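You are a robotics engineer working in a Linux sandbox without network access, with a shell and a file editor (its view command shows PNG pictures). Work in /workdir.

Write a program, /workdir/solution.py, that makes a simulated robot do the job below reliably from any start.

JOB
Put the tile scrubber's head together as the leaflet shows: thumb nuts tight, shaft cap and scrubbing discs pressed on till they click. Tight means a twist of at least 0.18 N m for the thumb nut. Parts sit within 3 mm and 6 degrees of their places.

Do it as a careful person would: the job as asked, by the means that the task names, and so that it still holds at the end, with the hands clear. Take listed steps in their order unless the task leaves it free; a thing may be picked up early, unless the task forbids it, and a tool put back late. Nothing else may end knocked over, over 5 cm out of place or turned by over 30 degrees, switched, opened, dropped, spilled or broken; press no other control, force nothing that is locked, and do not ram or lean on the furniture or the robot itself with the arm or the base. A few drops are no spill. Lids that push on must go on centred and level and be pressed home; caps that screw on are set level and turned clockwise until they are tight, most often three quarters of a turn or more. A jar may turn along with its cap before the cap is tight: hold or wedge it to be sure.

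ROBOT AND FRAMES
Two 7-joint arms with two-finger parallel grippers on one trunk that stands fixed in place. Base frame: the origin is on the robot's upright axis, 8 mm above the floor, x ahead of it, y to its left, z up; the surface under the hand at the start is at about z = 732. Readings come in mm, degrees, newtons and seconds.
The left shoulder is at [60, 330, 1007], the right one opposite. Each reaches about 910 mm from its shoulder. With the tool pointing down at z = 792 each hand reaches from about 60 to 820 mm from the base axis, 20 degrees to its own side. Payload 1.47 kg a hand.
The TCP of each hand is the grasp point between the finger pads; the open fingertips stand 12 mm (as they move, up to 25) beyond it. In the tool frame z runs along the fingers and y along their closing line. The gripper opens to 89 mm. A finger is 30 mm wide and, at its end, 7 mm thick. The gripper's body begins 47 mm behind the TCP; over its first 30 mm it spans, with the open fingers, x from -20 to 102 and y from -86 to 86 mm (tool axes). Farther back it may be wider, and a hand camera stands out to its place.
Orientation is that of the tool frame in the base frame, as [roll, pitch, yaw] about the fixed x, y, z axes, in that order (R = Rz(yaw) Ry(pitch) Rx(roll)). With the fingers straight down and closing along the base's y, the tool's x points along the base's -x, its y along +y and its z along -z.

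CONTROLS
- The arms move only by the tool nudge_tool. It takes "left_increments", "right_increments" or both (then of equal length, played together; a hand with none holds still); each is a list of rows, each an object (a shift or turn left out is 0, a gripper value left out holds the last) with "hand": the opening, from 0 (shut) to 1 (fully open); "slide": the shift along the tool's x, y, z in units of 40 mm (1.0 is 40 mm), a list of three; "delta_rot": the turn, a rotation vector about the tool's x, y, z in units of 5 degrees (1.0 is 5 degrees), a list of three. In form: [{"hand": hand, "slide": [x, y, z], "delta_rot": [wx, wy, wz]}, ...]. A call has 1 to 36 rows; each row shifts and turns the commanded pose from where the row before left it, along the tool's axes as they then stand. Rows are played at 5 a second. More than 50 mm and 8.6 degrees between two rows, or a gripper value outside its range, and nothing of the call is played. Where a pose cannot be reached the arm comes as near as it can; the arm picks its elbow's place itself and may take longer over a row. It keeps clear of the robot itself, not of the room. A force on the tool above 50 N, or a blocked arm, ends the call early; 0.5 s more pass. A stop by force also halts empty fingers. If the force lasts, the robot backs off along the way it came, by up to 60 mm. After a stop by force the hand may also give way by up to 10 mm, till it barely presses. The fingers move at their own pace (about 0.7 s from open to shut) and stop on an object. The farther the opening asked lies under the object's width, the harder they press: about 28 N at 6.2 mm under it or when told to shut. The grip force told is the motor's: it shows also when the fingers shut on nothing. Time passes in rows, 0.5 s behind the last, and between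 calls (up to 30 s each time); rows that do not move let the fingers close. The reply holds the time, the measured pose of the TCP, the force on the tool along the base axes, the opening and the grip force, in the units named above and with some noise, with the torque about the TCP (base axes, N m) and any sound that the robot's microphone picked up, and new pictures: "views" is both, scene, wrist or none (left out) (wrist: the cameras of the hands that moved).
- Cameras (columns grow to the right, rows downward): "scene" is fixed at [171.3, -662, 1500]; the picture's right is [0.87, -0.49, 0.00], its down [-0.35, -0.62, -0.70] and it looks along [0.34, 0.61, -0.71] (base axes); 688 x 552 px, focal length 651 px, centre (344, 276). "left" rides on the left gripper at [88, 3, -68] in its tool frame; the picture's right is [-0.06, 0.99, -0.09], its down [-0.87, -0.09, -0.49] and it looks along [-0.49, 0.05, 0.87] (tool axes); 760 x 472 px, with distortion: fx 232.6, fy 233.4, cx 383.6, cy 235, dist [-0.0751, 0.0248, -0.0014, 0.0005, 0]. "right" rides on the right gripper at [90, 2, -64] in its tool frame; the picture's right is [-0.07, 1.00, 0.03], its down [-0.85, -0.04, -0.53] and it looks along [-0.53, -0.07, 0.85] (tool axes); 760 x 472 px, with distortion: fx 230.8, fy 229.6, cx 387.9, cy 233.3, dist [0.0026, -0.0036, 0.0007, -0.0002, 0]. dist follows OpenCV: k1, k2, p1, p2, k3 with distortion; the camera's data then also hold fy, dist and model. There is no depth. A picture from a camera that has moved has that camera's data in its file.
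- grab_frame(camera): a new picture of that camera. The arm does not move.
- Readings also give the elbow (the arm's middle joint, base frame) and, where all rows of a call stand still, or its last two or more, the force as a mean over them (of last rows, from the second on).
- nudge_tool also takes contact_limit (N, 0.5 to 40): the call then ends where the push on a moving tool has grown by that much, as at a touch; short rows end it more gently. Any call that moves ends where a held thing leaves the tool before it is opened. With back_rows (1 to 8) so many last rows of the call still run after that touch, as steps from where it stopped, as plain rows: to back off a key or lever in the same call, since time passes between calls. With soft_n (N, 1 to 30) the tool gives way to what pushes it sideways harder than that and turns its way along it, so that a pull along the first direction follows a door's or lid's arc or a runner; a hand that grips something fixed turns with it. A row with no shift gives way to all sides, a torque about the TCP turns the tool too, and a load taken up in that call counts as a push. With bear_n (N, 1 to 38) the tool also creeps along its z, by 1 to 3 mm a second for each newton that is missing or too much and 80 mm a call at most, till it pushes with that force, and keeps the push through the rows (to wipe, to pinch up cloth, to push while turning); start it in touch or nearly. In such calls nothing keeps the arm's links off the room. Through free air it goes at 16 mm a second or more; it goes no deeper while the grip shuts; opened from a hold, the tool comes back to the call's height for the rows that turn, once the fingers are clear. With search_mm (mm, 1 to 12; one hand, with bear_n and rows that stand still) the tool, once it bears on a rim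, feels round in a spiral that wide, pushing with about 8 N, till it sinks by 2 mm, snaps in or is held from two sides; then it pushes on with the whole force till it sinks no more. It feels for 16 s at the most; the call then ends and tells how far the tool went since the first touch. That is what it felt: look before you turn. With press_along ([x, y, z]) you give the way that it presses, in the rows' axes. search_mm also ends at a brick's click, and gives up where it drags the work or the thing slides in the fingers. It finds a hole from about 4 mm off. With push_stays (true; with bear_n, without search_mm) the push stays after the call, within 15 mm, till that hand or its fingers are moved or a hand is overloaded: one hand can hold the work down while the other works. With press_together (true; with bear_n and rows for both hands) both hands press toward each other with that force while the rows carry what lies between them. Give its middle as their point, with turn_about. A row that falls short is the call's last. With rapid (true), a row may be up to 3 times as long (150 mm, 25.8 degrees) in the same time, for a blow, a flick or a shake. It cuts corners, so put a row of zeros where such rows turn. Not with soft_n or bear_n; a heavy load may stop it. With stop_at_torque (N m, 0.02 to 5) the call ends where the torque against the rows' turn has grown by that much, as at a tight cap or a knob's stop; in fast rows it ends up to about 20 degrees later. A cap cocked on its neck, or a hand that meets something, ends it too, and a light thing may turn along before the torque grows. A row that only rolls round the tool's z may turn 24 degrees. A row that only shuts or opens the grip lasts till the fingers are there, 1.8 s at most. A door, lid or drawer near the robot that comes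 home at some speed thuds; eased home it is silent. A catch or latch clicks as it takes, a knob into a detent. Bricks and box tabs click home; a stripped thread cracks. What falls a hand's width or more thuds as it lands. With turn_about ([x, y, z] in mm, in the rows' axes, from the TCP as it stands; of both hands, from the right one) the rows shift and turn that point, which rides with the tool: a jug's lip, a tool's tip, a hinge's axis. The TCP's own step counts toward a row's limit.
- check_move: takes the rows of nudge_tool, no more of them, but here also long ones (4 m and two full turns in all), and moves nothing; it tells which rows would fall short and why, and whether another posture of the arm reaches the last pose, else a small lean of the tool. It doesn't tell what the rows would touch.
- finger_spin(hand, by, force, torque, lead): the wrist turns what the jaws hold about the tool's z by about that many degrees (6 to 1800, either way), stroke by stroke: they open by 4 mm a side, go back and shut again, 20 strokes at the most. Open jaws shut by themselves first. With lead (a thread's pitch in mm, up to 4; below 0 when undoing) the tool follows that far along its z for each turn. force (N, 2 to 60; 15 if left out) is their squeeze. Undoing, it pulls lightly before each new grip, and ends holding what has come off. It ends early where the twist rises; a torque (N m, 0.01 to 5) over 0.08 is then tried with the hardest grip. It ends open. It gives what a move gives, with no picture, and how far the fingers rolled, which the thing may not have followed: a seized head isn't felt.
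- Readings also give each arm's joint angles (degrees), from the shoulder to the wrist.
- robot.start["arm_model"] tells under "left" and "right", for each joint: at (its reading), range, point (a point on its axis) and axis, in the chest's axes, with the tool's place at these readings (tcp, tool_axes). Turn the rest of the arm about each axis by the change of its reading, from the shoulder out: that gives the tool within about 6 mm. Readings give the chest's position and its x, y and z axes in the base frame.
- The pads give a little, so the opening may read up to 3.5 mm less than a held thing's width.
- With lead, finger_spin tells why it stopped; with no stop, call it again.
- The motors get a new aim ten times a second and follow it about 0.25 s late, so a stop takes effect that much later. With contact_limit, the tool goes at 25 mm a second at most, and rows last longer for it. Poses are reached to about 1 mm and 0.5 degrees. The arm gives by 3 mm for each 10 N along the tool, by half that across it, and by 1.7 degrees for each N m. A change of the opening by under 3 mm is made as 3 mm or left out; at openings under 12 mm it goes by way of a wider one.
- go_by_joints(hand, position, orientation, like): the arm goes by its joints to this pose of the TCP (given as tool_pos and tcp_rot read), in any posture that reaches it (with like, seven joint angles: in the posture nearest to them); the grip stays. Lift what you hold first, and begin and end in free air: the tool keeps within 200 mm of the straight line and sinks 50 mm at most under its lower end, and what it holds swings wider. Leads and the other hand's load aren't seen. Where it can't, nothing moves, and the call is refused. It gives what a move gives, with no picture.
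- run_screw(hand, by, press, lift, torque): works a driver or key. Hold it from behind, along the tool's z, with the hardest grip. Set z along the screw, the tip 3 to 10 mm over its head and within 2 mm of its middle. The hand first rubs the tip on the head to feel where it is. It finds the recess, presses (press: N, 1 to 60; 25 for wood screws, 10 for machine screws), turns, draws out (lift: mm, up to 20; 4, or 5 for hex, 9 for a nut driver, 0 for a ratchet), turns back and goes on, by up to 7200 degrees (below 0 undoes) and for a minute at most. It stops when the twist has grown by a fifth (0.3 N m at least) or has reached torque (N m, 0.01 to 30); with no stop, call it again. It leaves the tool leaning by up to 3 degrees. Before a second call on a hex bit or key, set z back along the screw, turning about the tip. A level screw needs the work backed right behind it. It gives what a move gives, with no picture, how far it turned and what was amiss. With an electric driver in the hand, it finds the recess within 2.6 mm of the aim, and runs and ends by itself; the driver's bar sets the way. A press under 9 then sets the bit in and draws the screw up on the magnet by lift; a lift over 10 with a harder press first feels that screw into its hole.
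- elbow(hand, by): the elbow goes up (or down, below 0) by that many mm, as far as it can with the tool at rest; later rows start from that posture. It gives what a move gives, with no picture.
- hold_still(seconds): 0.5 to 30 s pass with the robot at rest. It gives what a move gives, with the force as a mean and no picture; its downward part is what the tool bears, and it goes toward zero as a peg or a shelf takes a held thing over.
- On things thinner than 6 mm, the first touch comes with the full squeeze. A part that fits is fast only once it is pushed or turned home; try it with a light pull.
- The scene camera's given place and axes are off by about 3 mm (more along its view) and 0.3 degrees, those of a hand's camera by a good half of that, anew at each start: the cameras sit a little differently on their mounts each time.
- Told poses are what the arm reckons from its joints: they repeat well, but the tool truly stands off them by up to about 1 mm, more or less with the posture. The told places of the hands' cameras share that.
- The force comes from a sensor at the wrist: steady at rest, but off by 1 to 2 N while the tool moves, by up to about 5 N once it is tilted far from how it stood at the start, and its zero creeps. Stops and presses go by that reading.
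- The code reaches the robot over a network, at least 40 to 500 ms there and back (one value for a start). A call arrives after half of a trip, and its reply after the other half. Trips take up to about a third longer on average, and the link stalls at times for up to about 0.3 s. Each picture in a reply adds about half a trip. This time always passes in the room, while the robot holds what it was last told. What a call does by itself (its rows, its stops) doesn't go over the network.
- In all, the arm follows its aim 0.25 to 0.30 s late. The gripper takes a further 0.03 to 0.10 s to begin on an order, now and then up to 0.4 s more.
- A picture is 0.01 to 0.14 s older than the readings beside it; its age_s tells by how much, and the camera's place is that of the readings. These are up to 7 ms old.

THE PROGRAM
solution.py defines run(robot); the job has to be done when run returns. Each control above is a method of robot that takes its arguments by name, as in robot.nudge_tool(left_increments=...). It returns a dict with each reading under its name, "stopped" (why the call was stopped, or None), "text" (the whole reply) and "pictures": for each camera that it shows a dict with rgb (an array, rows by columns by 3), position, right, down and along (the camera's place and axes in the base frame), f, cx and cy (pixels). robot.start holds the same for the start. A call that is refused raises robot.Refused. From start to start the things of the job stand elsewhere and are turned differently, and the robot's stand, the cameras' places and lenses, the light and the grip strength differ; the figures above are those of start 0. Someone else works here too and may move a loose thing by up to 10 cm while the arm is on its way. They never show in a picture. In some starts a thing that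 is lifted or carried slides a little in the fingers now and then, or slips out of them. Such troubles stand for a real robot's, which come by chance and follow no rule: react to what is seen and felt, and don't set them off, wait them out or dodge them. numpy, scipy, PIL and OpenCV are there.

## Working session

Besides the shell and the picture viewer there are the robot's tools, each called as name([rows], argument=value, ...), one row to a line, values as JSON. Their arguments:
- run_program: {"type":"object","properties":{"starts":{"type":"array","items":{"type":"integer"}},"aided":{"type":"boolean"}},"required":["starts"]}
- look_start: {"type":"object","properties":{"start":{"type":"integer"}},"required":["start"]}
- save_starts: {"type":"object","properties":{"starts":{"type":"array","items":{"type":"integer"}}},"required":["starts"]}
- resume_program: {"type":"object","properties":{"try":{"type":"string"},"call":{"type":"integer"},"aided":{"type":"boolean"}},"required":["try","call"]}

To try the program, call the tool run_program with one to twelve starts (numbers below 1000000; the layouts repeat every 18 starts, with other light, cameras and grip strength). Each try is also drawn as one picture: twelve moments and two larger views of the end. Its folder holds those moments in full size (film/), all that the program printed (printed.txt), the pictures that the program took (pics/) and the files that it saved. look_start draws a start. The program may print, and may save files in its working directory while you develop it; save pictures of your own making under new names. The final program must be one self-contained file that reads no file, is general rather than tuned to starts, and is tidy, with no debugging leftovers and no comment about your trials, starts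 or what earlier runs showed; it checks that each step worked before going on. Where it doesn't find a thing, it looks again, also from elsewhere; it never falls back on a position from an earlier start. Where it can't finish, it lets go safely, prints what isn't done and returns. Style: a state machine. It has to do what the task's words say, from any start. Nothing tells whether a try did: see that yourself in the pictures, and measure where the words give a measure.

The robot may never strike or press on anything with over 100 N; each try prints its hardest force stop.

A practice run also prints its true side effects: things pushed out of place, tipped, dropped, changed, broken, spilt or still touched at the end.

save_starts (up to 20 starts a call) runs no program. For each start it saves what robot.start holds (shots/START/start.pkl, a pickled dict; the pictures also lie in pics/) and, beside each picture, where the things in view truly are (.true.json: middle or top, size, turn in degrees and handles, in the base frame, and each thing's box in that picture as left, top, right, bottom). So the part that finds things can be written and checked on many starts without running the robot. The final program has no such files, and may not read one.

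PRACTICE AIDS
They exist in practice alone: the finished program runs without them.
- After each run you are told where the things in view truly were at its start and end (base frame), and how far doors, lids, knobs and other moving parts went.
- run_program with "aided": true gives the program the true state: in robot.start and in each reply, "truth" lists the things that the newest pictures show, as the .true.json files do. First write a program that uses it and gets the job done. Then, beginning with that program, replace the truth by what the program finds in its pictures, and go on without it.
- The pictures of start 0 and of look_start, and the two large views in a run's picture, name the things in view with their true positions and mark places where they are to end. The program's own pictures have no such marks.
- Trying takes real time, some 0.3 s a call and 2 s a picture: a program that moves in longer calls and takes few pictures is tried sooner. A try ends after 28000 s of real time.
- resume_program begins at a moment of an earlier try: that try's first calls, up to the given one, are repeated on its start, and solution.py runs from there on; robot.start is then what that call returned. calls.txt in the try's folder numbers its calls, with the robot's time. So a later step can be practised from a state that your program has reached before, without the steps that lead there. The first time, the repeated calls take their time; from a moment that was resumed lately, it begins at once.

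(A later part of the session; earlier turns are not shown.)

```bash
cd /workdir && cat src/h_job.py
```

```text
# ---------------------------------------------------------------------------------------------
# The job, as a state machine: each state is a method that returns the next one
# ---------------------------------------------------------------------------------------------

TIGHT = 0.27
THREAD_PITCH = 1.0
SEAT_TOLERANCE = 2.2
PRESS_FORCE = 38.0
TRIES_PER_PART = 10
FASTENED = (CAP, NUT, DISC)


class Job:
    def __init__(self, robot):
        self.robot = robot
        self.arms = [Arm(robot, "right"), Arm(robot, "left")]
        self.bench = None
        self.part = self.place = self.grasp = None
        self.held = None        # the part's pose in the tool's frame, while it is gripped
        self.tries = self.silent_presses = 0

    def run(self):
        state = self.locate
        while state:
            note("STATE", state.__name__)  #D
            try:
                state = state()
            except (Trouble, self.robot.Refused) as trouble:
                print(f"{state.__name__}: {trouble}")
                note("TROUBLE", str(trouble)[:150])  #D
                self.tries += 1
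                state = None if state == self.finish else self.recover
            if state and self.tries >= TRIES_PER_PART:
                state = self.finish

    # Helpers

    @property
    def to_do(self):
        return [kind for kind in LEAFLET_ORDER for _ in kind.places][len(self.bench.fitted) if self.bench else 0:]

    @property
    def in_hand(self):
        return self.arm.pose @ self.held

    @property
    def height(self):
        """Of the held part's underside over the board."""
        return self.in_hand.p[2] - self.bench.housing.p[2]

    def level(self, p, height):
        return at_height(p, self.bench.housing.p[2] + height)

    def use(self, arm):
        """Work with this arm from now on; the other one goes out of the way."""
        if arm is not self.arm or arm.contorted:
            self.withdraw()
        self.arm = arm
        if arm.board_level:
            self.bench.move_housing(Pose(at_height(self.bench.housing.p, arm.board_level), self.bench.housing.R))

    def rise(self, height=TRAVEL_HEIGHT):
        arm = self.arm
        stages = [arm.within_reach(Pose(self.level(arm.aim.p, h), arm.aim.R)) for h in np.arange(height, 0, -40)[::-1]]
        stages = [pose for pose in stages if pose.p[2] > arm.aim.p[2] + 3]
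        if stages:
            arm.move(*stages)

    def withdraw(self):
        if self.bench:
            self.rise(TRAVEL_HEIGHT + 40)
        self.arm.park()

    def travel(self, goal, opening=None):
        self.rise()
        self.arm.go(*route(self.bench, self.arm, goal), opening=opening)

    def way_with_load(self, goal):
        return low_route(self.bench, self.arm, goal, self.held.place(self.part.kind.shape.hull))

    def lower(self, by, force=4.0, stride=5.0):
        """Go down until something is touched; returns whether it was."""
        touched = not self.arm.shift(-by * UP, contact_limit=force, stride=stride)
        self.check_grip()
        return touched

    def check_grip(self):
        if self.held and abs(self.arm.opening - self.grasp.width) > 4:
            raise Trouble(f"the {self.part.kind.name} is not in the grip as it should be")

    def let_go(self, play=8.0):
        self.arm.set_opening(min(self.arm.opening + play, FULL_OPENING))
        self.held = None

    def look(self):
        view = self.arm.look()
        view.blockers = self.bench.blockers()
        return view

    def look_round(self, near):
        """Close views of this place from several sides."""
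        bench = self.bench
        self.use(min(self.arms, key=lambda arm: level_distance(arm.shoulder, near)))
        arm, views, last = self.arm, [], None
        heading = bench.board.spin + 90 * arm.side
        for back, aside in ((110, 0), (50, 70), (0, 0), (50, -70)):
            p = bench.board.local(near - back * toward(heading) + aside * toward(heading + 90))
            p = bench.board.place(np.minimum(p, [LEAFLET_FOOT - 40, np.inf, np.inf]))
            height = 75 if level_distance(near, bench.housing.p) > 270 else 125
            pose = arm.within_reach(tool_pose(self.level(p, height), heading))
            if views:
                arm.go(pose)
            else:
                self.travel(pose, opening=60)
            views.append(self.look())
        return views

    # States

    def locate(self):
        """Find the housing, and calibrate each hand's camera on it."""
        views = [View(picture) for picture in self.robot.start["pictures"].values()]
        for arm in self.arms[::-1]:
            arm.park()
        if self.tries:
            views = [View(self.robot.grab_frame(camera="scene")["pictures"]["scene"])]
        rough, share = find_red_ring(views, np.arange(730, 776, 15))
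        if share < 0.4:
            raise Trouble("the housing is not in sight")
        self.bench = Bench(rough)
        for arm in self.arms:
            self.use(arm)
            views, arm.mount[:] = [], 0
            for aside, pitch, ahead, height in ((90, 25, -10, 160), (90, -25, -15, 120), (-90, -25, -15, 120),
                                                (-90, 30, 0, 110)):
                heading = arm.outward(rough.p) + aside * arm.side
                arm.go(arm.within_reach(pitched(rough.p + ahead * toward(heading) + height * UP, heading, pitch)))
                views.append(arm.look())
                if len(views) == 1:
                    rough = find_rim(views[0], rough)
            housing, share = calibrate(views, arm.mount, rough)
            note("calib", arm.name, housing.p, housing.spin, share, arm.mount)  #D
            if share < 0.48:
                raise Trouble("the housing does not look as expected")
            self.bench.housing = self.bench.board = rough = housing
            arm.board_level = housing.p[2]
        return self.survey

    def survey(self):
        """Look over the whole board, and closely at what stays unexplained."""
        bench, views = self.bench, []
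        for arm in sorted(self.arms, key=lambda arm: arm is not self.arm):
            self.use(arm)
            for y in (-20, 110, 240, 370):
                pose = pitched(bench.board.place([-15, y * arm.side, 165]), bench.board.spin + 90 * arm.side, 17)
                self.travel(arm.within_reach(pose), FULL_OPENING)
                views.append(self.look())
        bench.board, _ = fit(MAT, bench.housing, views, ON_GROUND)
        bench.loose, bench.left_from = [], []
        bench.search(views)
        kind = self.to_do[0]
        for near in bench.unexplained(views, 7)[:4]:
            if not any(part.kind is kind for part in bench.loose):
                bench.search(self.look_round(near))
        if not any(part.kind is kind for part in bench.loose):
            bench.hunt(kind, bench.housing.p, self.look_round(bench.housing.p))
        report(self)  #D
        if not any(part.kind is kind for part in bench.loose):
            self.tries += 3
            raise Trouble(f"no {kind.name} is in sight")
        return self.choose

    def choose(self):
        """Settle which part goes where next."""
        if not self.to_do:
            return self.finish
        bench, kind = self.bench, self.to_do[0]
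        parts = [part for part in bench.loose if part.kind is kind]
        if not parts:
            return self.survey
        places = [p for p in bench.housing.place(kind.places)
                  if all(part.kind is not kind or level_distance(part.pose.p, p) > 10 for part in bench.fitted)]
        self.part, place = next_pairing(bench, self.arms, parts, places)
        self.place = bench.housing.local(place)
        note("PART", kind.name, bench.housing.local(self.part.middle), self.part.pose.tilt, "to", self.place)  #D
        return self.approach if bench.stands_on_board(self.part) else self.inspect

    def retrieve(self):
        """Find the part that was last in the hand; one that is on its place is finished there."""
        bench, kind, near = self.bench, self.part.kind, self.arm.pose.p
        self.part = None
        views = self.look_round(near)
        bench.search(views)
        bench.hunt(kind, near, views)
        report(self)  #D
        slack = kind.pin_top - kind.seat - 3 if kind in FASTENED else SEAT_TOLERANCE
        for part in bench.loose:
            off = bench.housing.local(part.pose.p) - self.place - kind.seat * UP
            if part.kind is kind and part.pose.tilt < 7 and norm(off[:2]) < 5 and off[2] < slack:
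                bench.loose.remove(part)
                self.part = part
                return self.fasten
        return self.survey if bench.missing(kind) else self.choose

    def inspect(self):
        """Measure a part that does not stand squarely on the board."""
        bench, part = self.bench, self.part
        views = self.look_round(part.middle)
        bench.loose.remove(part)
        self.part = max(bench.identify(part.kind, part.middle, views, LEANING if part.pose.tilt < 30 else TIPPED),
                        measure(part.kind, scattered(part.pose, 1.5), views, FREE), key=lambda seen: seen.score)
        bench.admit([self.part], views, FAIR_FIT, aloft=True)
        note("inspected", bench.housing.local(self.part.middle), self.part.pose.tilt, self.part.score)  #D
        if self.part not in bench.loose:
            bench.search(views)
            raise Trouble(f"the {part.kind.name} is not where it was seen")
        return self.approach

    def approach(self):
        """Choose an arm and a grasp, and check from above that nothing has moved."""
        bench, part = self.bench, self.part
        place = bench.housing.place(self.place)
        through = [arm for arm in self.arms if carry_cost(bench, arm, part.middle, place) < IMPOSSIBLE]
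        options = []
        if bench.stands_on_board(part):
            part.pose = standing(self.level(part.pose.p, 0), part.pose.spin)
            best = sorted(through, key=lambda arm: carry_cost(bench, arm, part.middle, place))[:1]
            options = ranked_grasps(bench, best, part, True) or ranked_grasps(bench, self.arms, part, True)
        for arm, self.grasp in (options or ranked_grasps(bench, self.arms, part, False))[:40:2]:
            self.use(arm)
            tool = part.pose @ self.grasp.tool
            if arm.can_follow(route(bench, arm, tool)):
                break
        else:
            raise Trouble(f"no hand can get at the {part.kind.name}")
        note("grasp", arm.name, heading_and_lean(tool), self.grasp.pitch, self.grasp.width, self.grasp.opening, self.grasp.tool.local(part.kind.shape.middle))  #D
        self.travel(arm.within_reach(Pose(self.level(tool.p, TRAVEL_HEIGHT), tool.R)), self.grasp.opening)
        known = list(bench.loose)
        self.view_from_above = self.look()
        bench.refresh(self.view_from_above, part.middle)
        if part not in bench.loose or any(other not in known for other in bench.loose):
            raise Trouble("something has been moved")
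        return self.pick

    def pick(self):
        """Measure the part from close by, grip it and lift it."""
        arm, part, grasp = self.arm, self.part, self.grasp
        if grasp.square:
            part.pose = standing(self.level(part.pose.p, 0), part.pose.spin)
        tool = part.pose @ grasp.tool
        way_in = tip_reach(grasp.width) - tool.local(part.hull)[:, 2].min() + 8
        arm.go(tool.shifted(-way_in * tool.axis), stride=30)
        view = self.look()
        seen = measure(part.kind, scattered(part.pose, 1.5), [view], ON_GROUND)
        note("close", seen.score, seen.pose.p - part.pose.p)  #D
        if seen.score < (FAIR_FIT if grasp.square else GONE) or norm(seen.pose.p - part.pose.p) > 5:
            raise Trouble(f"the {part.kind.name} has moved")
        if grasp.square:
            part.pose = measure(part.kind, [seen.pose], [view, self.view_from_above], ON_GROUND).pose
            note("two views", part.pose.p - seen.pose.p, "free", measure(part.kind, [seen.pose], [view, self.view_from_above], LEVEL).pose.p - seen.pose.p)  #D
        tool = part.pose @ grasp.tool
        if not arm.move(tool, contact_limit=5, stride=5) and norm(arm.miss(tool)[:3]) > 2.5:
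            raise Trouble("the fingers met something on the way in")
        arm.set_opening(0)
        self.held = arm.pose.inverse() @ part.pose
        self.held.p[1] -= self.held.place(part.kind.shape.middle)[1]
        note("held", self.held.p)  #D
        self.bench.loose.remove(part)
        self.check_grip()
        arm.go(arm.aim.shifted(16 * UP), stride=8)
        self.check_grip()
        reaches = carry_cost(self.bench, arm, self.bench.housing.place(self.place)) < IMPOSSIBLE
        return self.align if grasp.square and reaches else self.set_down

    def set_down(self):
        """Stand the held part on a free spot, to take it again squarely or with the other hand."""
        bench, arm, kind = self.bench, self.arm, self.part.kind
        self.part.pose = self.in_hand
        options = ranked_set_downs(bench, self.arms, arm, self.part, self.grasp, bench.housing.place(self.place))
        ways = (self.way_with_load(tool.shifted(14 * UP)) for tool in options[:60:3])
        way = next(filter(arm.can_follow, ways), None)
        if way is None:
            raise Trouble(f"there is no room to put the {kind.name} down")
        arm.go(*way)
        self.lower(17, force=2.5, stride=2)
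        spot = self.level(self.in_hand.place(kind.shape.middle), kind.shape.height / 2)
        self.let_go(self.grasp.opening - self.grasp.width)
        arm.go(arm.aim.shifted(12 * UP - 25 * arm.aim.axis), stride=10)
        bench.search(self.look_round(spot))
        self.tries += 1
        return self.choose

    def seat_pose(self, height, spin):
        """The hand's pose that holds the part at this height over its place."""
        return standing(self.bench.housing.place(self.place + height * UP), spin) @ self.held.inverse()

    def seat_spins(self):
        """The spins in which the held part goes onto its place."""
        kind = self.part.kind
        if kind is COVER:
            return self.bench.housing.spin + np.arange(0, 360, 120)
        if kind is GEAR:
            axle = self.bench.housing.spin + bearing(self.place)
            return axle + 10 - (self.bench.fitted[0].pose.spin - axle) * 10 / 18 + np.arange(0, 360, 20)
        return self.in_hand.spin + np.arange(0, 360, 10)

    def align(self):
        """Bring the part over its place, and measure both in one picture."""
        bench, arm, kind = self.bench, self.arm, self.part.kind
        obstacles = bench.obstacles()

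        def cost(spin):
            tool = self.seat_pose(kind.seat, spin)
            wanted = 130 if kind is NUT else arm.wrist_angle(arm.pose)
            return hand_cost(bench, obstacles, arm, tool, kind.width + 8) + abs(arm.wrist_angle(tool) - wanted) / 200

        spin = min(self.seat_spins(), key=cost)
        hover = self.seat_pose(kind.pin_top + (25 if kind is DISC else 14), spin)
        arm.go(*self.way_with_load(arm.within_reach(hover.shifted(-90 * hover.R[:, 0])) if kind is COVER else hover))
        self.check_grip()
        view, expected = arm.look(), self.in_hand
        guesses = [guess for pose in scattered(expected, 1.5) for guess in spun(kind.shape, pose, 1 if kind is COVER else 3)]
        seen = Part(kind, *best_fit(kind.shape, guesses, [view], ON_GROUND))
        free = Part(kind, *fit(kind.shape, seen.pose, [view], FREE)); note("inhand", kind.name, seen.score, arm.pose.local(seen.pose.p) - self.held.p, wrap(seen.pose.spin - expected.spin), "free", free.score, arm.pose.local(free.pose.p) - self.held.p, lean_to(free.pose.axis) @ arm.pose.R)  #D
        if seen.score < GOOD_FIT or norm(seen.pose.p - expected.p) > 2.0:
            return self.set_down
        self.held = arm.pose.inverse() @ seen.pose
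        view.clear &= 1 - cv2.dilate(view.footprint([seen.hull]), np.ones((7, 7), np.uint8))
        bench.follow_housing(view)
        if kind is GEAR:
            pinion = bench.fitted[0]
            pinion.pose = measure(PINION, spun(PINION.shape, pinion.pose, 9), [view], SPIN).pose
            note("pinion spin", wrap(pinion.pose.spin, 36))  #D
        spin = min(self.seat_spins(), key=lambda other: abs(wrap(other - self.in_hand.spin)))
        arm.go(self.seat_pose(self.height, spin))
        goal = self.seat_pose(kind.pin_top + 3, spin)
        arm.move(goal, contact_limit=5, stride=5)
        arm.settle(goal)
        note("miss", arm.miss(goal))  #D
        return self.insert

    def insert(self):
        """Lower the part onto its pin, feeling for the hole where it catches."""
        arm, kind = self.arm, self.part.kind
        enough = {CAP: kind.pin_top - 1.8, NUT: kind.pin_top - 1.8, DISC: kind.pin_top - 2.5}.get(kind, kind.seat + 1.5)
        arm.heard = ""
        spin, twists = self.in_hand.spin, iter((2, -2, 4, -4, 6, -6, 8, -8, 10))
        for _ in range(12):
            if self.height > kind.pin_top:
                self.lower(self.height - kind.pin_top + 3, stride=2)
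            if not arm.stopped or self.height < kind.pin_top - 2.5:
                self.lower(self.height - kind.seat + 2)
            note("height", self.height, arm.miss(self.seat_pose(self.height, spin))[:2])  #D
            if self.height < enough:
                self.part.pose = self.in_hand
                return self.fasten
            if kind is GEAR and abs(self.height - PINION.seat - 12) < 2:
                arm.shift(2 * UP)
                arm.go(self.seat_pose(self.height, spin + next(twists, 0)))
            else:
                arm.bear(8, search_mm=3)
                note("searched", self.height, arm.miss(self.seat_pose(self.height, spin))[:2])  #D
                arm.stopped = None
        raise Trouble(f"the {kind.name} does not go on")

    def fasten(self):
        kind = self.part.kind
        return self.screw if kind is NUT else self.press if kind in FASTENED else self.verify

    def over_part(self, rise):
        """The hand's pose with the fingertips this far over the underside of the part on its place."""
        return tool_pose(self.part.pose.p + (rise + tip_reach(0)) * UP, heading_and_lean(self.arm.aim)[0])

    def feel_top(self):
        """Touch the part's top with the shut fingers. Returns how far it stands proud of its seat."""
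        arm, kind = self.arm, self.part.kind
        above = self.over_part(kind.shape.height + 6)
        if level_distance(arm.pose.p, above.p) > 8:
            self.travel(above)
        arm.go(above, stride=10)
        arm.set_opening(0)
        arm.settle(above, tolerance=0.6)
        self.lower(22, force=3, stride=2)
        return self.proud

    @property
    def proud(self):
        kind = self.part.kind
        return self.arm.pose.p[2] - tip_reach(0) - self.bench.housing.p[2] - kind.seat - kind.shape.height

    def press(self):
        """Press the part home with the shut fingers until it clicks."""
        arm = self.arm
        if self.held:
            self.let_go()
        before = self.feel_top()
        for force in (12, 20, 26, 32, PRESS_FORCE, PRESS_FORCE):
            arm.bear(force, soft_n=4)
            if "snap" in arm.heard:
                break
        proud = self.proud
        note("pressed", arm.heard, force, before, proud)  #D
        arm.shift(36 * UP, stride=6)
        self.silent_presses = 0 if "snap" in arm.heard else self.silent_presses + 1
        if self.silent_presses % 3 or abs(proud) > SEAT_TOLERANCE:
            raise Trouble(f"the {self.part.kind.name} did not click home")
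        return self.record

    def screw(self):
        """Start the nut under a light push, run it down and tighten it."""
        arm = self.arm
        if not self.held:
            self.travel(self.over_part(NUT.shape.height + 4), opening=NUT.width + 12)
            arm.move(self.over_part(NUT.tip_height), contact_limit=4, stride=4)
            arm.set_opening(0)
        self.held = None
        arm.roll(arm.side * arm.joints[6] + 140, rows=14, bear_n=3, stop_at_torque=0.1)
        for _ in range(4):
            arm.call("finger_spin", by=720, lead=THREAD_PITCH, torque=TIGHT)
            if arm.stopped:
                break
        arm.set_opening(0)
        arm.roll(10, rows=10, stop_at_torque=TIGHT - 0.03)
        holds = "torque" in str(arm.stopped)
        self.let_go()
        proud = self.feel_top()
        note("screwed", holds, proud)  #D
        if not holds or abs(proud) > SEAT_TOLERANCE:
            raise Trouble("the thumb nut is not tight on the cover")
        return self.record

    def verify(self):
        """Let go, and see that the part sits at its place."""
        bench, arm, kind = self.bench, self.arm, self.part.kind
        if self.held:
            self.let_go()
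        arm.go(Pose(self.level(self.part.pose.p, 108), arm.aim.R), stride=15)
        arm.set_opening(70)
        view = arm.look()
        bench.follow_housing(view)
        view.blockers = bench.blockers()
        seat = standing(bench.housing.place(self.place + kind.seat * UP), self.part.pose.spin)
        guesses = [guess for up in range(0, 13, 2) for guess in spun(kind.shape, seat.shifted(up * UP), 1 if kind is COVER else 3)]
        self.part.pose, share = best_fit(kind.shape, guesses, [view], ON_PIN)
        note("SEATED", kind.name, share, self.part.pose.p[2] - seat.p[2], 0)  #D
        if share < FAIR_FIT or abs(self.part.pose.p[2] - seat.p[2]) > SEAT_TOLERANCE:
            raise Trouble(f"the {kind.name} is not seen at its place")
        return self.record

    def record(self):
        self.part.pose = standing(self.bench.housing.place(self.place + self.part.kind.seat * UP), self.part.pose.spin)
        self.bench.fitted.append(self.part)
        self.part, self.tries = None, 0
        return self.choose

    def recover(self):
        """Put down what is still in the hand, or look for what has left it."""
        arm = self.arm
        if not self.bench or not all(arm.board_level for arm in self.arms):
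            return self.locate
        if self.held and arm.opening > 5 and self.height > 12:
            return self.set_down
        if self.held:
            self.let_go(12)
        self.rise()
        return self.retrieve if self.part and self.part not in self.bench.loose else self.choose

    def finish(self):
        """Leave with empty hands, and say what is left to do."""
        if self.to_do:
            print("Not fitted:", ", ".join(kind.name for kind in self.to_do))
        if self.held:
            self.arm.shift(-(self.height + BOARD_THICKNESS) * UP, contact_limit=3)
            self.let_go(12)
        self.withdraw()


def run(robot):
    robot = spy(robot)  #D
    Job(robot).run()
```

```bash
cd /workdir && cat src/a_head.py src/b_shapes.py src/c_view.py src/d_fit.py src/e_find.py
```

```text
"""Assemble the tile scrubber's head in the order of its leaflet."""
import itertools
from dataclasses import dataclass
from functools import cached_property

import cv2
import numpy as np
from scipy import ndimage
from scipy.spatial.transform import Rotation

UP = np.array([0.0, 0.0, 1.0])


# ---------------------------------------------------------------------------------------------
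# Geometry (mm and degrees throughout)
# ---------------------------------------------------------------------------------------------

def turn(vector):
    return Rotation.from_rotvec(vector, degrees=True).as_matrix()


def turn_vector(matrix):
    return Rotation.from_matrix(matrix).as_rotvec(degrees=True)


def wrap(angle, period=360.0):
    return (angle + period / 2) % period - period / 2


def norm(v):
    return np.linalg.norm(v, axis=-1)


def unit(v):
    return v / np.maximum(norm(v), 1e-9)[..., None]


def toward(angle):
    """Level unit vector(s) at this bearing."""
    a = np.radians(angle)
    return np.stack([np.cos(a), np.sin(a), 0 * a], -1)


def bearing(v):
    return np.degrees(np.arctan2(v[1], v[0]))


def level_distance(a, b):
    return norm(np.asarray(a)[..., :2] - np.asarray(b)[..., :2])


def at_height(p, z):
    return np.array([p[0], p[1], z], float)


def lean_to(axis):
    """Rotation vector of the least turn that takes the vertical to this axis."""
    return toward(bearing(axis) + 90) * np.degrees(np.arccos(np.clip(axis[2], -1, 1)))


class Pose:
    """A frame: its origin p and the matrix R of its axes."""

    def __init__(self, p, R=np.eye(3)):
        self.p, self.R = np.array(p, float), np.array(R, float)

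    def place(self, local):
        return np.asarray(local) @ self.R.T + self.p

    def local(self, points):
        return (np.asarray(points) - self.p) @ self.R

    def __matmul__(self, other):
        return Pose(self.place(other.p), self.R @ other.R)

    def inverse(self):
        return Pose(-self.p @ self.R, self.R.T)

    def shifted(self, by):
        return Pose(self.p + by, self.R)

    def changed(self, step):
        """Shifted by step[:3] and turned about its origin by the rotation vector step[3:]."""
        return Pose(self.p + step[:3], turn(step[3:]) @ self.R)

    @property
    def axis(self):
        return self.R[:, 2]

    @property
    def tilt(self):
        return float(norm(lean_to(self.axis)))

    @property
    def spin(self):
        return bearing(turn(-lean_to(self.axis)) @ self.R[:, 0])


def standing(p, spin=0.0):
    return Pose(p, turn(UP * spin))


# ---------------------------------------------------------------------------------------------
# The parts: z runs along a part's axis, from its underside
# ---------------------------------------------------------------------------------------------

AXLE_CIRCLE, STUD_CIRCLE, RIM_RADIUS, RIM_HEIGHT, FLOOR_HEIGHT = 42.0, 64.0, 81.75, 54.0, 34.0
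CENTRE = np.zeros((1, 3))
AXLES = AXLE_CIRCLE * toward(np.array([0.0, 120.0, 240.0]))
STUDS = STUD_CIRCLE * toward(np.array([60.0, 180.0, 300.0]))


def circle(radius, z, centre=np.zeros(3), count=None):
    angles = np.linspace(0, 360, count or int(8 * np.sqrt(radius)), endpoint=False)
    return centre + radius * toward(angles) + z * UP, toward(angles + 90)


def rims(solid):
    """Points round the foot and the top of an upright cylinder (x, y, radius, foot, top)."""
    x, y, radius, foot, top = solid
    return np.vstack([circle(radius, z, np.array([x, y, 0.0]))[0] for z in (foot, top)])


def teeth(count, z, flank):
    """Edge points of a gear's face; flank lists (radius, half width) along a tooth."""
    points, tangents = [], []
    for k, side, (a, b) in itertools.product(range(count), (1, -1), zip(flank, flank[1:])):
        a, b = (turn(UP * 360 * k / count) @ [r, side * w, z] for r, w in (a, b))
        points.append((a + b) / 2)
        tangents.append(unit(b - a))
    return np.array(points), np.array(tangents)


class Shape:
    """Edges, and upright cylinders (x, y, radius, foot, top) that hide them.

    Smooth cylinders also show their two sides as edges. period is the least turn about the axis
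    after which the shape looks the same, None for a round one.
    """

    def __init__(self, edges, smooth=(), rough=(), period=None):
        self.points = np.vstack([e[0] for e in edges])
        self.tangents = np.vstack([e[1] for e in edges])
        self.smooth = np.array(smooth, float).reshape(-1, 5)
        self.solids = np.array([*smooth, *rough], float).reshape(-1, 5)
        self.period = period
        self.hull = np.vstack([self.points[:1]] + [rims(solid) for solid in self.solids])
        self.radius, self.height = norm(self.hull[:, :2]).max(), self.hull[:, 2].max()
        self.middle = UP * self.height / 2

    def hides(self, points, eye, margin=-0.15):
        ray = (eye - points)[:, None]
        offset = points[:, None, :2] - self.solids[:, :2]
        radius, foot, top = self.solids[:, 2:].T
        a = np.sum(ray[..., :2] ** 2, -1) + 1e-9
        b = np.sum(offset * ray[..., :2], -1)
        root = np.sqrt(np.maximum(b * b - a * (np.sum(offset ** 2, -1) - (radius + margin) ** 2), 0))
        ends = (np.array([foot - margin, top + margin])[:, None] - points[:, 2:]) / (ray[..., 2] + 1e-9)
        enters = np.maximum(np.maximum((-b - root) / a, ends.min(0)), 0)
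        return np.any(enters < np.minimum((-b + root) / a, ends.max(0)), 1)

    def edges_seen_from(self, eye):
        points, tangents = [self.points], [self.tangents]
        for x, y, radius, foot, top in self.smooth:
            away = eye - [x, y, 0]
            spread = np.degrees(np.arccos(min(1.0, radius / max(norm(away[:2]), 1e-6))))
            count = int((top - foot) * norm(unit(away)[:2]) / 1.8) if spread > 40 else 0
            heights = foot + (top - foot) * (np.arange(count)[:, None] + 0.5) / max(count, 1)
            for side in (1, -1):
                points.append([x, y, 0] + radius * toward(bearing(away) + side * spread) + heights * UP)
                tangents.append(np.tile(UP, (count, 1)))
        points, tangents = np.vstack(points), np.vstack(tangents)
        seen = ~self.hides(points, eye)
        return points[seen], tangents[seen]


RIM_EDGES = [circle(RIM_RADIUS, RIM_HEIGHT, count=90), circle(RIM_RADIUS - 4, RIM_HEIGHT, count=90)]
RIM = Shape(RIM_EDGES)
HOUSING = Shape(
    RIM_EDGES + [circle(4, 65.8), circle(7, 37)] + [circle(4, 58.8, c) for c in AXLES]
    + [circle(7.1, 54, c) for c in STUDS] + [circle(3, 70, c) for c in STUDS],
    smooth=[(0, 0, 3.9, 37, 66)] + [(x, y, 3.9, 38, 59) for x, y, _ in AXLES]
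    + [(x, y, 7.1, 40, 54) for x, y, _ in STUDS] + [(x, y, 3, 54, 70) for x, y, _ in STUDS],
    period=120)
PINION_FLANK = [(11.5, 1.73), (13.2, 1.87), (15, 2.02), (17.5, 0.72)]
GEAR_FLANK = [(23.5, 2.4), (26.5, 2.15), (29.5, 0.9)]


@dataclass(eq=False)
class Kind:
    """A kind of part. Heights on the housing count from the board, those on the part from its underside."""
    name: str
    colour: str
    places: np.ndarray
    seat: float         # height of its underside when it is home
    pin_top: float      # height at which it meets what it goes onto
    width: float        # where it is gripped
    tip_height: float   # how far down the fingertips reach on it
    shape: Shape


PINION = Kind("pinion", "brass", CENTRE, seat=37, pin_top=67, width=16, tip_height=13.5, shape=Shape(
    [circle(7.7, 22), circle(4.1, 22), circle(4.2, 0), teeth(10, 12, PINION_FLANK), teeth(10, 0, PINION_FLANK)],
    smooth=[(0, 0, 8, 12, 21.5)], rough=[(0, 0, 17.6, 0, 12)], period=36))
CAP = Kind("shaft cap", "black", CENTRE, seat=59, pin_top=67, width=16, tip_height=2, shape=Shape(
    [circle(7.1, 12), circle(8, 0), circle(4, 0)], smooth=[(0, 0, 8, 0, 11)]))
BUSH = Kind("bush", "brass", AXLES, seat=34, pin_top=60, width=14, tip_height=8, shape=Shape(
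    [circle(6.2, 22), circle(4.1, 22), circle(11, 3), circle(11, 0), circle(4.2, 0)],
    smooth=[(0, 0, 7, 3, 21), (0, 0, 11, 0, 3)]))
GEAR = Kind("gear", "pale", AXLES, seat=37, pin_top=56, width=20.6, tip_height=19, shape=Shape(
    [circle(10.2, 33), circle(7.3, 0), teeth(18, 12, GEAR_FLANK), teeth(18, 0, GEAR_FLANK)],
    smooth=[(0, 0, 10.3, 12, 33)], rough=[(0, 0, 29.6, 0, 12)], period=20))
COVER = Kind("cover", "black", CENTRE, seat=54, pin_top=71, width=24.5, tip_height=6, shape=Shape(
    [circle(82, 4, count=90), circle(12, 23)] + [circle(11.7, 4, c) for c in AXLES]
    + [circle(3.6, 4, c) for c in STUDS], smooth=[(0, 0, 12, 4, 23), (0, 0, 82, 0, 4)], period=120))
NUT = Kind("thumb nut", "pale", STUDS, seat=58, pin_top=71, width=25, tip_height=5, shape=Shape(
    [circle(12.3, 16, count=37), circle(3.1, 16), circle(12.4, 5), circle(8, 0), circle(3.15, 0)],
    smooth=[(0, 0, 12.4, 5, 16), (0, 0, 8, 0, 5)]))
DISC = Kind("scrubbing disc", "pale", AXLES, seat=60, pin_top=71, width=55.6, tip_height=3, shape=Shape(
    [circle(27.75, 0), circle(27.75, 13.5)] + [circle(2.3, 31, 25 * toward(15.0 * k), count=5) for k in range(24)],
    smooth=[(0, 0, 27.75, 0, 13.5)], rough=[(0, 0, 26, 13.5, 31)], period=15))
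KNURLED_NUT = Shape([(NUT.shape.points, NUT.shape.tangents), (circle(12.4, 10.5, count=60)[0], np.tile(UP, (60, 1)))],
                    NUT.shape.smooth)
LEAFLET_ORDER = (PINION, CAP, BUSH, GEAR, COVER, NUT, DISC)


@dataclass(eq=False)
class Part:
    kind: Kind
    pose: Pose
    score: float = 1.0

    @property
    def middle(self):
        return self.pose.place(self.kind.shape.middle)

    @property
    def hull(self):
        return self.pose.place(self.kind.shape.hull)


# ---------------------------------------------------------------------------------------------
# Pictures, and fitting shapes to their edges
# ---------------------------------------------------------------------------------------------

def sample(image, uv):
    """Bilinear samples of an image at any array of pixel positions."""
    flat = uv.reshape(-1, 2).astype(np.float32)
    count = len(flat)
    flat = np.vstack([flat, np.zeros((512 - count % 512, 2), np.float32)]).reshape(-1, 512, 2)
    values = cv2.remap(image, flat, None, cv2.INTER_LINEAR, borderMode=cv2.BORDER_REPLICATE)
    return values.reshape(-1, *image.shape[2:])[:count].reshape(uv.shape[:-1] + image.shape[2:])


class View:
    """A picture with its camera. mount is the correction of the camera's told pose."""

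    def __init__(self, picture, mount=np.zeros(6), tool=None, opening=None):
        self.rgb = np.asarray(picture["rgb"])
        axes = np.array([picture[k] for k in ("right", "down", "along")], float).T
        self.told = Pose(picture["position"], Rotation.from_matrix(axes).as_matrix())
        self.focal = np.array([picture["f"], picture.get("fy", picture["f"])])
        self.centre = np.array([picture["cx"], picture["cy"]])
        self.dist = np.asarray(picture.get("dist", np.zeros(5)), float)
        self.tool, self.blockers = tool, None
        self.remount(mount)
        self.tones = cv2.GaussianBlur(np.sqrt(self.rgb + np.float32(6)), (0, 0), 0.7)
        self.clear = np.zeros(self.rgb.shape[:2], np.uint8)
        self.clear[4:-4, 4:-4] = 1
        if tool is not None:
            self.mask_hand(opening)

    def remount(self, mount):
        self.pose = self.told @ Pose(mount[:3], turn(mount[3:]))

    def mask_hand(self, opening):
        tip, inner = tip_reach(opening), opening / 2
        blocks = [((-15, 15), (inner, inner + 8), (-25, tip)),
                  ((-17, 17), (inner + 3, inner + 14), (-25, tip - 20)),
                  ((-20, 20), (inner + 3, inner + 40), (-45, tip - 40))]
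        for block, side in itertools.product(blocks, (1, -1)):
            corners = np.array(list(itertools.product(*block))) * [1, side, 1]
            uv = self.project(self.tool.place(corners)).round().astype(np.int32)
            cv2.fillConvexPoly(self.clear, cv2.convexHull(uv), 0)
        self.clear[int(self.project(self.tool.place([0.0, 0.0, -40.0]))[1]):] = 0

    def project(self, points):
        local = self.pose.local(points)
        xy = local[..., :2] / np.maximum(local[..., 2:], 1.0)
        xy = xy * np.minimum(1, 2.6 / np.maximum(norm(xy), 1e-9))[..., None]
        x, y = xy[..., 0], xy[..., 1]
        k1, k2, p1, p2, k3 = self.dist
        r2 = x * x + y * y
        gain = 1 + r2 * (k1 + r2 * (k2 + r2 * k3))
        bent = np.stack([x * gain + 2 * p1 * x * y + p2 * (r2 + 2 * x * x),
                         y * gain + 2 * p2 * x * y + p1 * (r2 + 2 * y * y)], -1)
        return bent * self.focal + self.centre

    def shows(self, points):
        ahead = unit(self.pose.local(points))[..., 2] > 0.45
        return ahead & (sample(self.clear, self.project(points)) > 0)

    def sees(self, points):
        """As shows, but not behind the blockers, a shape in the base frame."""
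        return self.shows(points) & (~self.blockers.hides(points, self.pose.p, -1.0) if self.blockers else True)

    def outline(self, shape, pose):
        """The shape's edge points in sight: in its own frame, as pixels, and their normals."""
        points, tangents = shape.edges_seen_from(pose.local(self.pose.p))
        keep = self.sees(pose.place(points))
        points, tangents = points[keep], tangents[keep]
        uv = self.project(pose.place(points))
        along = unit(self.project(pose.place(points + 0.1 * tangents)) - uv)
        return points, uv, along[:, ::-1] * [1, -1]

    def nearest_edges(self, uv, normals, reach):
        """For each pixel the offset along its normal to the best edge, and that edge's weight."""
        steps = np.arange(-reach - 1, reach + 1.01, 0.5)
        lines = uv[:, None] + steps[:, None] * normals[:, None]
        aside = (normals[:, ::-1] * [1, -1])[:, None]
        left, middle, right = (sample(self.tones, lines + k * aside) for k in (-1, 0, 1))
        profile = (left + middle + right) / 3
        across = norm(profile[:, 2:] - profile[:, :-2])
        skew = norm(right - left)[:, 2:-2] / 2
        before, here, after = across[:, :-2], across[:, 1:-1], across[:, 2:]
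        strength = here ** 2 / (here ** 2 + 2 * skew ** 2 + FAINT_EDGE ** 2)
        strength *= (here >= before) & (here > after)
        offsets = steps[2:-2]
        best = np.argmax(strength * np.sqrt(here) * np.exp(-(offsets / reach) ** 2), 1)
        a, b, c, weight = (v[np.arange(len(uv)), best] for v in (before, here, after, strength))
        peak = np.clip((c - a) / np.maximum(2 * b - a - c, 1e-6), -1, 1)
        return offsets[best] + 0.25 * peak, weight

    @cached_property
    def grain(self):
        """Per pixel the direction of its edge, as a vector at twice the angle, and that edge's weight."""
        dx, dy = (cv2.Sobel(self.tones, cv2.CV_32F, k, 1 - k, scale=1 / 8) for k in (1, 0))
        terms = np.stack([dx * dx - dy * dy, 2 * dx * dy, dx * dx + dy * dy], -1).sum(2)
        return terms / (terms[..., 2:] + np.float32(FAINT_EDGE ** 2 + 15 * np.median(terms[::4, ::4, 2])))

    def agreement(self, shape, pose, shifts):
        """How well the edges run along the shape's outline, for each shift of its pose."""
        points, _, normals = self.outline(shape, pose)
        if len(points) < 12:
            return np.zeros(len(shifts))
        few = slice(None, None, 1 + len(points) // 80)
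        x, y = normals[few].T
        grain = sample(self.grain, self.project(pose.place(points[few]) + shifts[:, None]))
        return np.mean(grain[..., 0] * (x * x - y * y) + grain[..., 1] * 2 * x * y, 1)

    def footprint(self, hulls):
        """Mask of the pixels that these sets of points cover."""
        mask = np.zeros_like(self.clear)
        for hull in hulls:
            if self.shows(hull).any():
                cv2.fillConvexPoly(mask, cv2.convexHull(self.project(hull).round().astype(np.int32)), 1)
        return mask

    def worth(self, points):
        """How well this picture shows these places: the nearer the better."""
        return self.shows(points) * (200 / norm(points - self.pose.p)) ** 4


FAINT_EDGE = 0.25


def tip_reach(opening):
    """How far the fingertips stand beyond the TCP."""
    return float(np.interp(opening, [0, 14, 26, 40, 56, 70, 89], [24.1, 24.7, 24.7, 23.7, 21.5, 18.6, 12.3]))


SHIFT, SPIN, ON_PIN, ON_GROUND, LEVEL, FREE = (0, 1, 2), (5,), (2, 5), (0, 1, 5), (0, 1, 2, 5), (0, 1, 2, 3, 4, 5)
MOUNT_PLAY = np.array([2.0, 2.0, 3.0, 0.2, 0.2, 0.2])


def fit(shape, pose, views, free=FREE, reaches=(4, 3, 2, 1.5, 1.5), mount=None):
    """Draw a pose onto the edges in the views.

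    free lists the components of Pose.changed that may vary. A given camera mount is refined in
    place along with the pose. Returns the pose and the share of its outline that lies on edges.
    """
    free = [k for k in free if k < 5 or shape.period]
    stiffness = np.concatenate([np.full(len(free), 0.05), [] if mount is None else 4 / MOUNT_PLAY ** 2])
    size = len(stiffness)

    def varied(step):
        change = np.zeros(6)
        change[free] = step[:len(free)]
        return pose.changed(np.concatenate([change[:3], pose.R @ change[3:]]))

    def misses(step):
        trial, parts = varied(step), []
        for view, points, edges, normals in matches:
            if mount is not None:
                view.remount(mount + step[-6:])
            parts.append(np.sum((view.project(trial.place(points)) - edges) * normals, 1))
        return np.concatenate(parts)

    for reach in reaches:
        matches, weights = [], []
        for view in views:
            points, uv, normals = view.outline(shape, pose)
            offsets, weight = view.nearest_edges(uv, normals, reach)
            matches.append((view, points, uv + offsets[:, None] * normals, normals))
            weights.extend(weight)
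        if len(weights) < 12:
            return pose, 0.0
        step, weights = np.zeros(size), np.array(weights)
        base = misses(step)
        slopes = np.array([(misses(0.01 * e) - base) / 0.01 for e in np.eye(size)]).reshape(size, len(base)).T
        strain = stiffness * np.concatenate([np.zeros(len(free)), [] if mount is None else mount])
        for _ in range(6):
            trust = weights / (1 + ((base + slopes @ step) / (0.35 * reach)) ** 2)
            weighted = slopes.T * trust
            step = -np.linalg.solve(weighted @ slopes + np.diag(stiffness), weighted @ base + strain)
        remaining = misses(step)
        pose = varied(step)
        if mount is not None:
            mount += step[-6:]
    return pose, float(np.mean(weights * np.exp(-(remaining / 1.2) ** 2)))


def best_fit(shape, guesses, views, free=FREE, keep=3):
    """The best fit from several first guesses; only the most promising ones are followed up."""
    rough = sorted((fit(shape, g, views, free, (4, 2)) for g in guesses), key=lambda f: -f[1])
    return max((fit(shape, pose, views, free, (3, 2, 1.5, 1.5)) for pose, _ in rough[:keep]), key=lambda f: f[1])


def spun(shape, pose, count=4):
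    """Guesses that differ by a turn about the shape's axis."""
    spins = np.arange(count) * shape.period / count if shape.period else [0]
    return [pose @ standing(np.zeros(3), spin) for spin in spins]


def scattered(pose, step, heights=(0,)):
    """Guesses a step aside from this pose, at each of these heights over it."""
    return [pose.shifted(way) for way in itertools.product((0, step, -step), (0, step, -step), heights)]


def calibrate(views, mount, rough):
    """Fit the bare housing and correct the camera's mount. The first view is one from above."""
    pose, _ = best_fit(HOUSING, spun(HOUSING, rough, 30), views[:1], SPIN)
    pose = standing(pose.p, wrap(pose.spin, HOUSING.period))
    seen_at = [best_fit(HOUSING, scattered(pose, 3.5, (0, 3.5, -3.5)), [view], SHIFT)[0].p - pose.p for view in views]
    terms = np.vstack([np.hstack([np.eye(3), -view.told.R]) for view in views] + [0.2 * np.eye(6)[3:]])
    answer = np.linalg.lstsq(terms, np.concatenate([*seen_at, np.zeros(3)]), rcond=None)[0]
    mount[:3] += answer[3:]
    for view in views:
        view.remount(mount)
    return fit(HOUSING, pose.shifted(answer[:3]), views, LEVEL, mount=mount)


def ground_grid(xs, ys, z):
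    return np.stack(np.broadcast_arrays(xs[:, None], ys[None, :], float(z)), -1)


def find_red_ring(views, heights):
    """Rough pose of the housing, and the share of its rim that shows red in the best view."""
    step = 3.0
    xs, ys = np.arange(150, 900, step), np.arange(-550, 550, step)
    radii = norm(ground_grid(np.arange(-30, 31) * step, np.arange(-30, 31) * step, 0))
    ring, inside = np.abs(radii - RIM_RADIUS + 2) < 4, radii < 55
    kernel = ring / ring.sum() - inside / inside.sum()
    best = (-1.0, None, 0.0)
    for z in heights:
        grid = ground_grid(xs, ys, z + RIM_HEIGHT)
        votes = []
        for view in views:
            tones = sample(view.tones, view.project(grid))
            red = (tones[..., 0] > 1.22 * tones[..., 1:].max(-1)) & view.shows(grid)
            votes.append(cv2.filter2D(red.astype(np.float32), -1, kernel, borderType=cv2.BORDER_CONSTANT))
        total = np.sum(votes, 0)
        cell = np.unravel_index(np.argmax(total), total.shape)
        if total[cell] > best[0]:
            best = (total[cell], standing(at_height(grid[cell], z)), max(v[cell] for v in votes))
    return best[1:]


def find_rim(view, rough):
    """The housing's place from its rim, in a view from above."""
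    ring, _ = find_red_ring([view], rough.p[2] + np.arange(-20, 31, 5))
    return best_fit(RIM, scattered(ring, 2.5, range(-20, 33, 4)), [view], SHIFT)[0]
```

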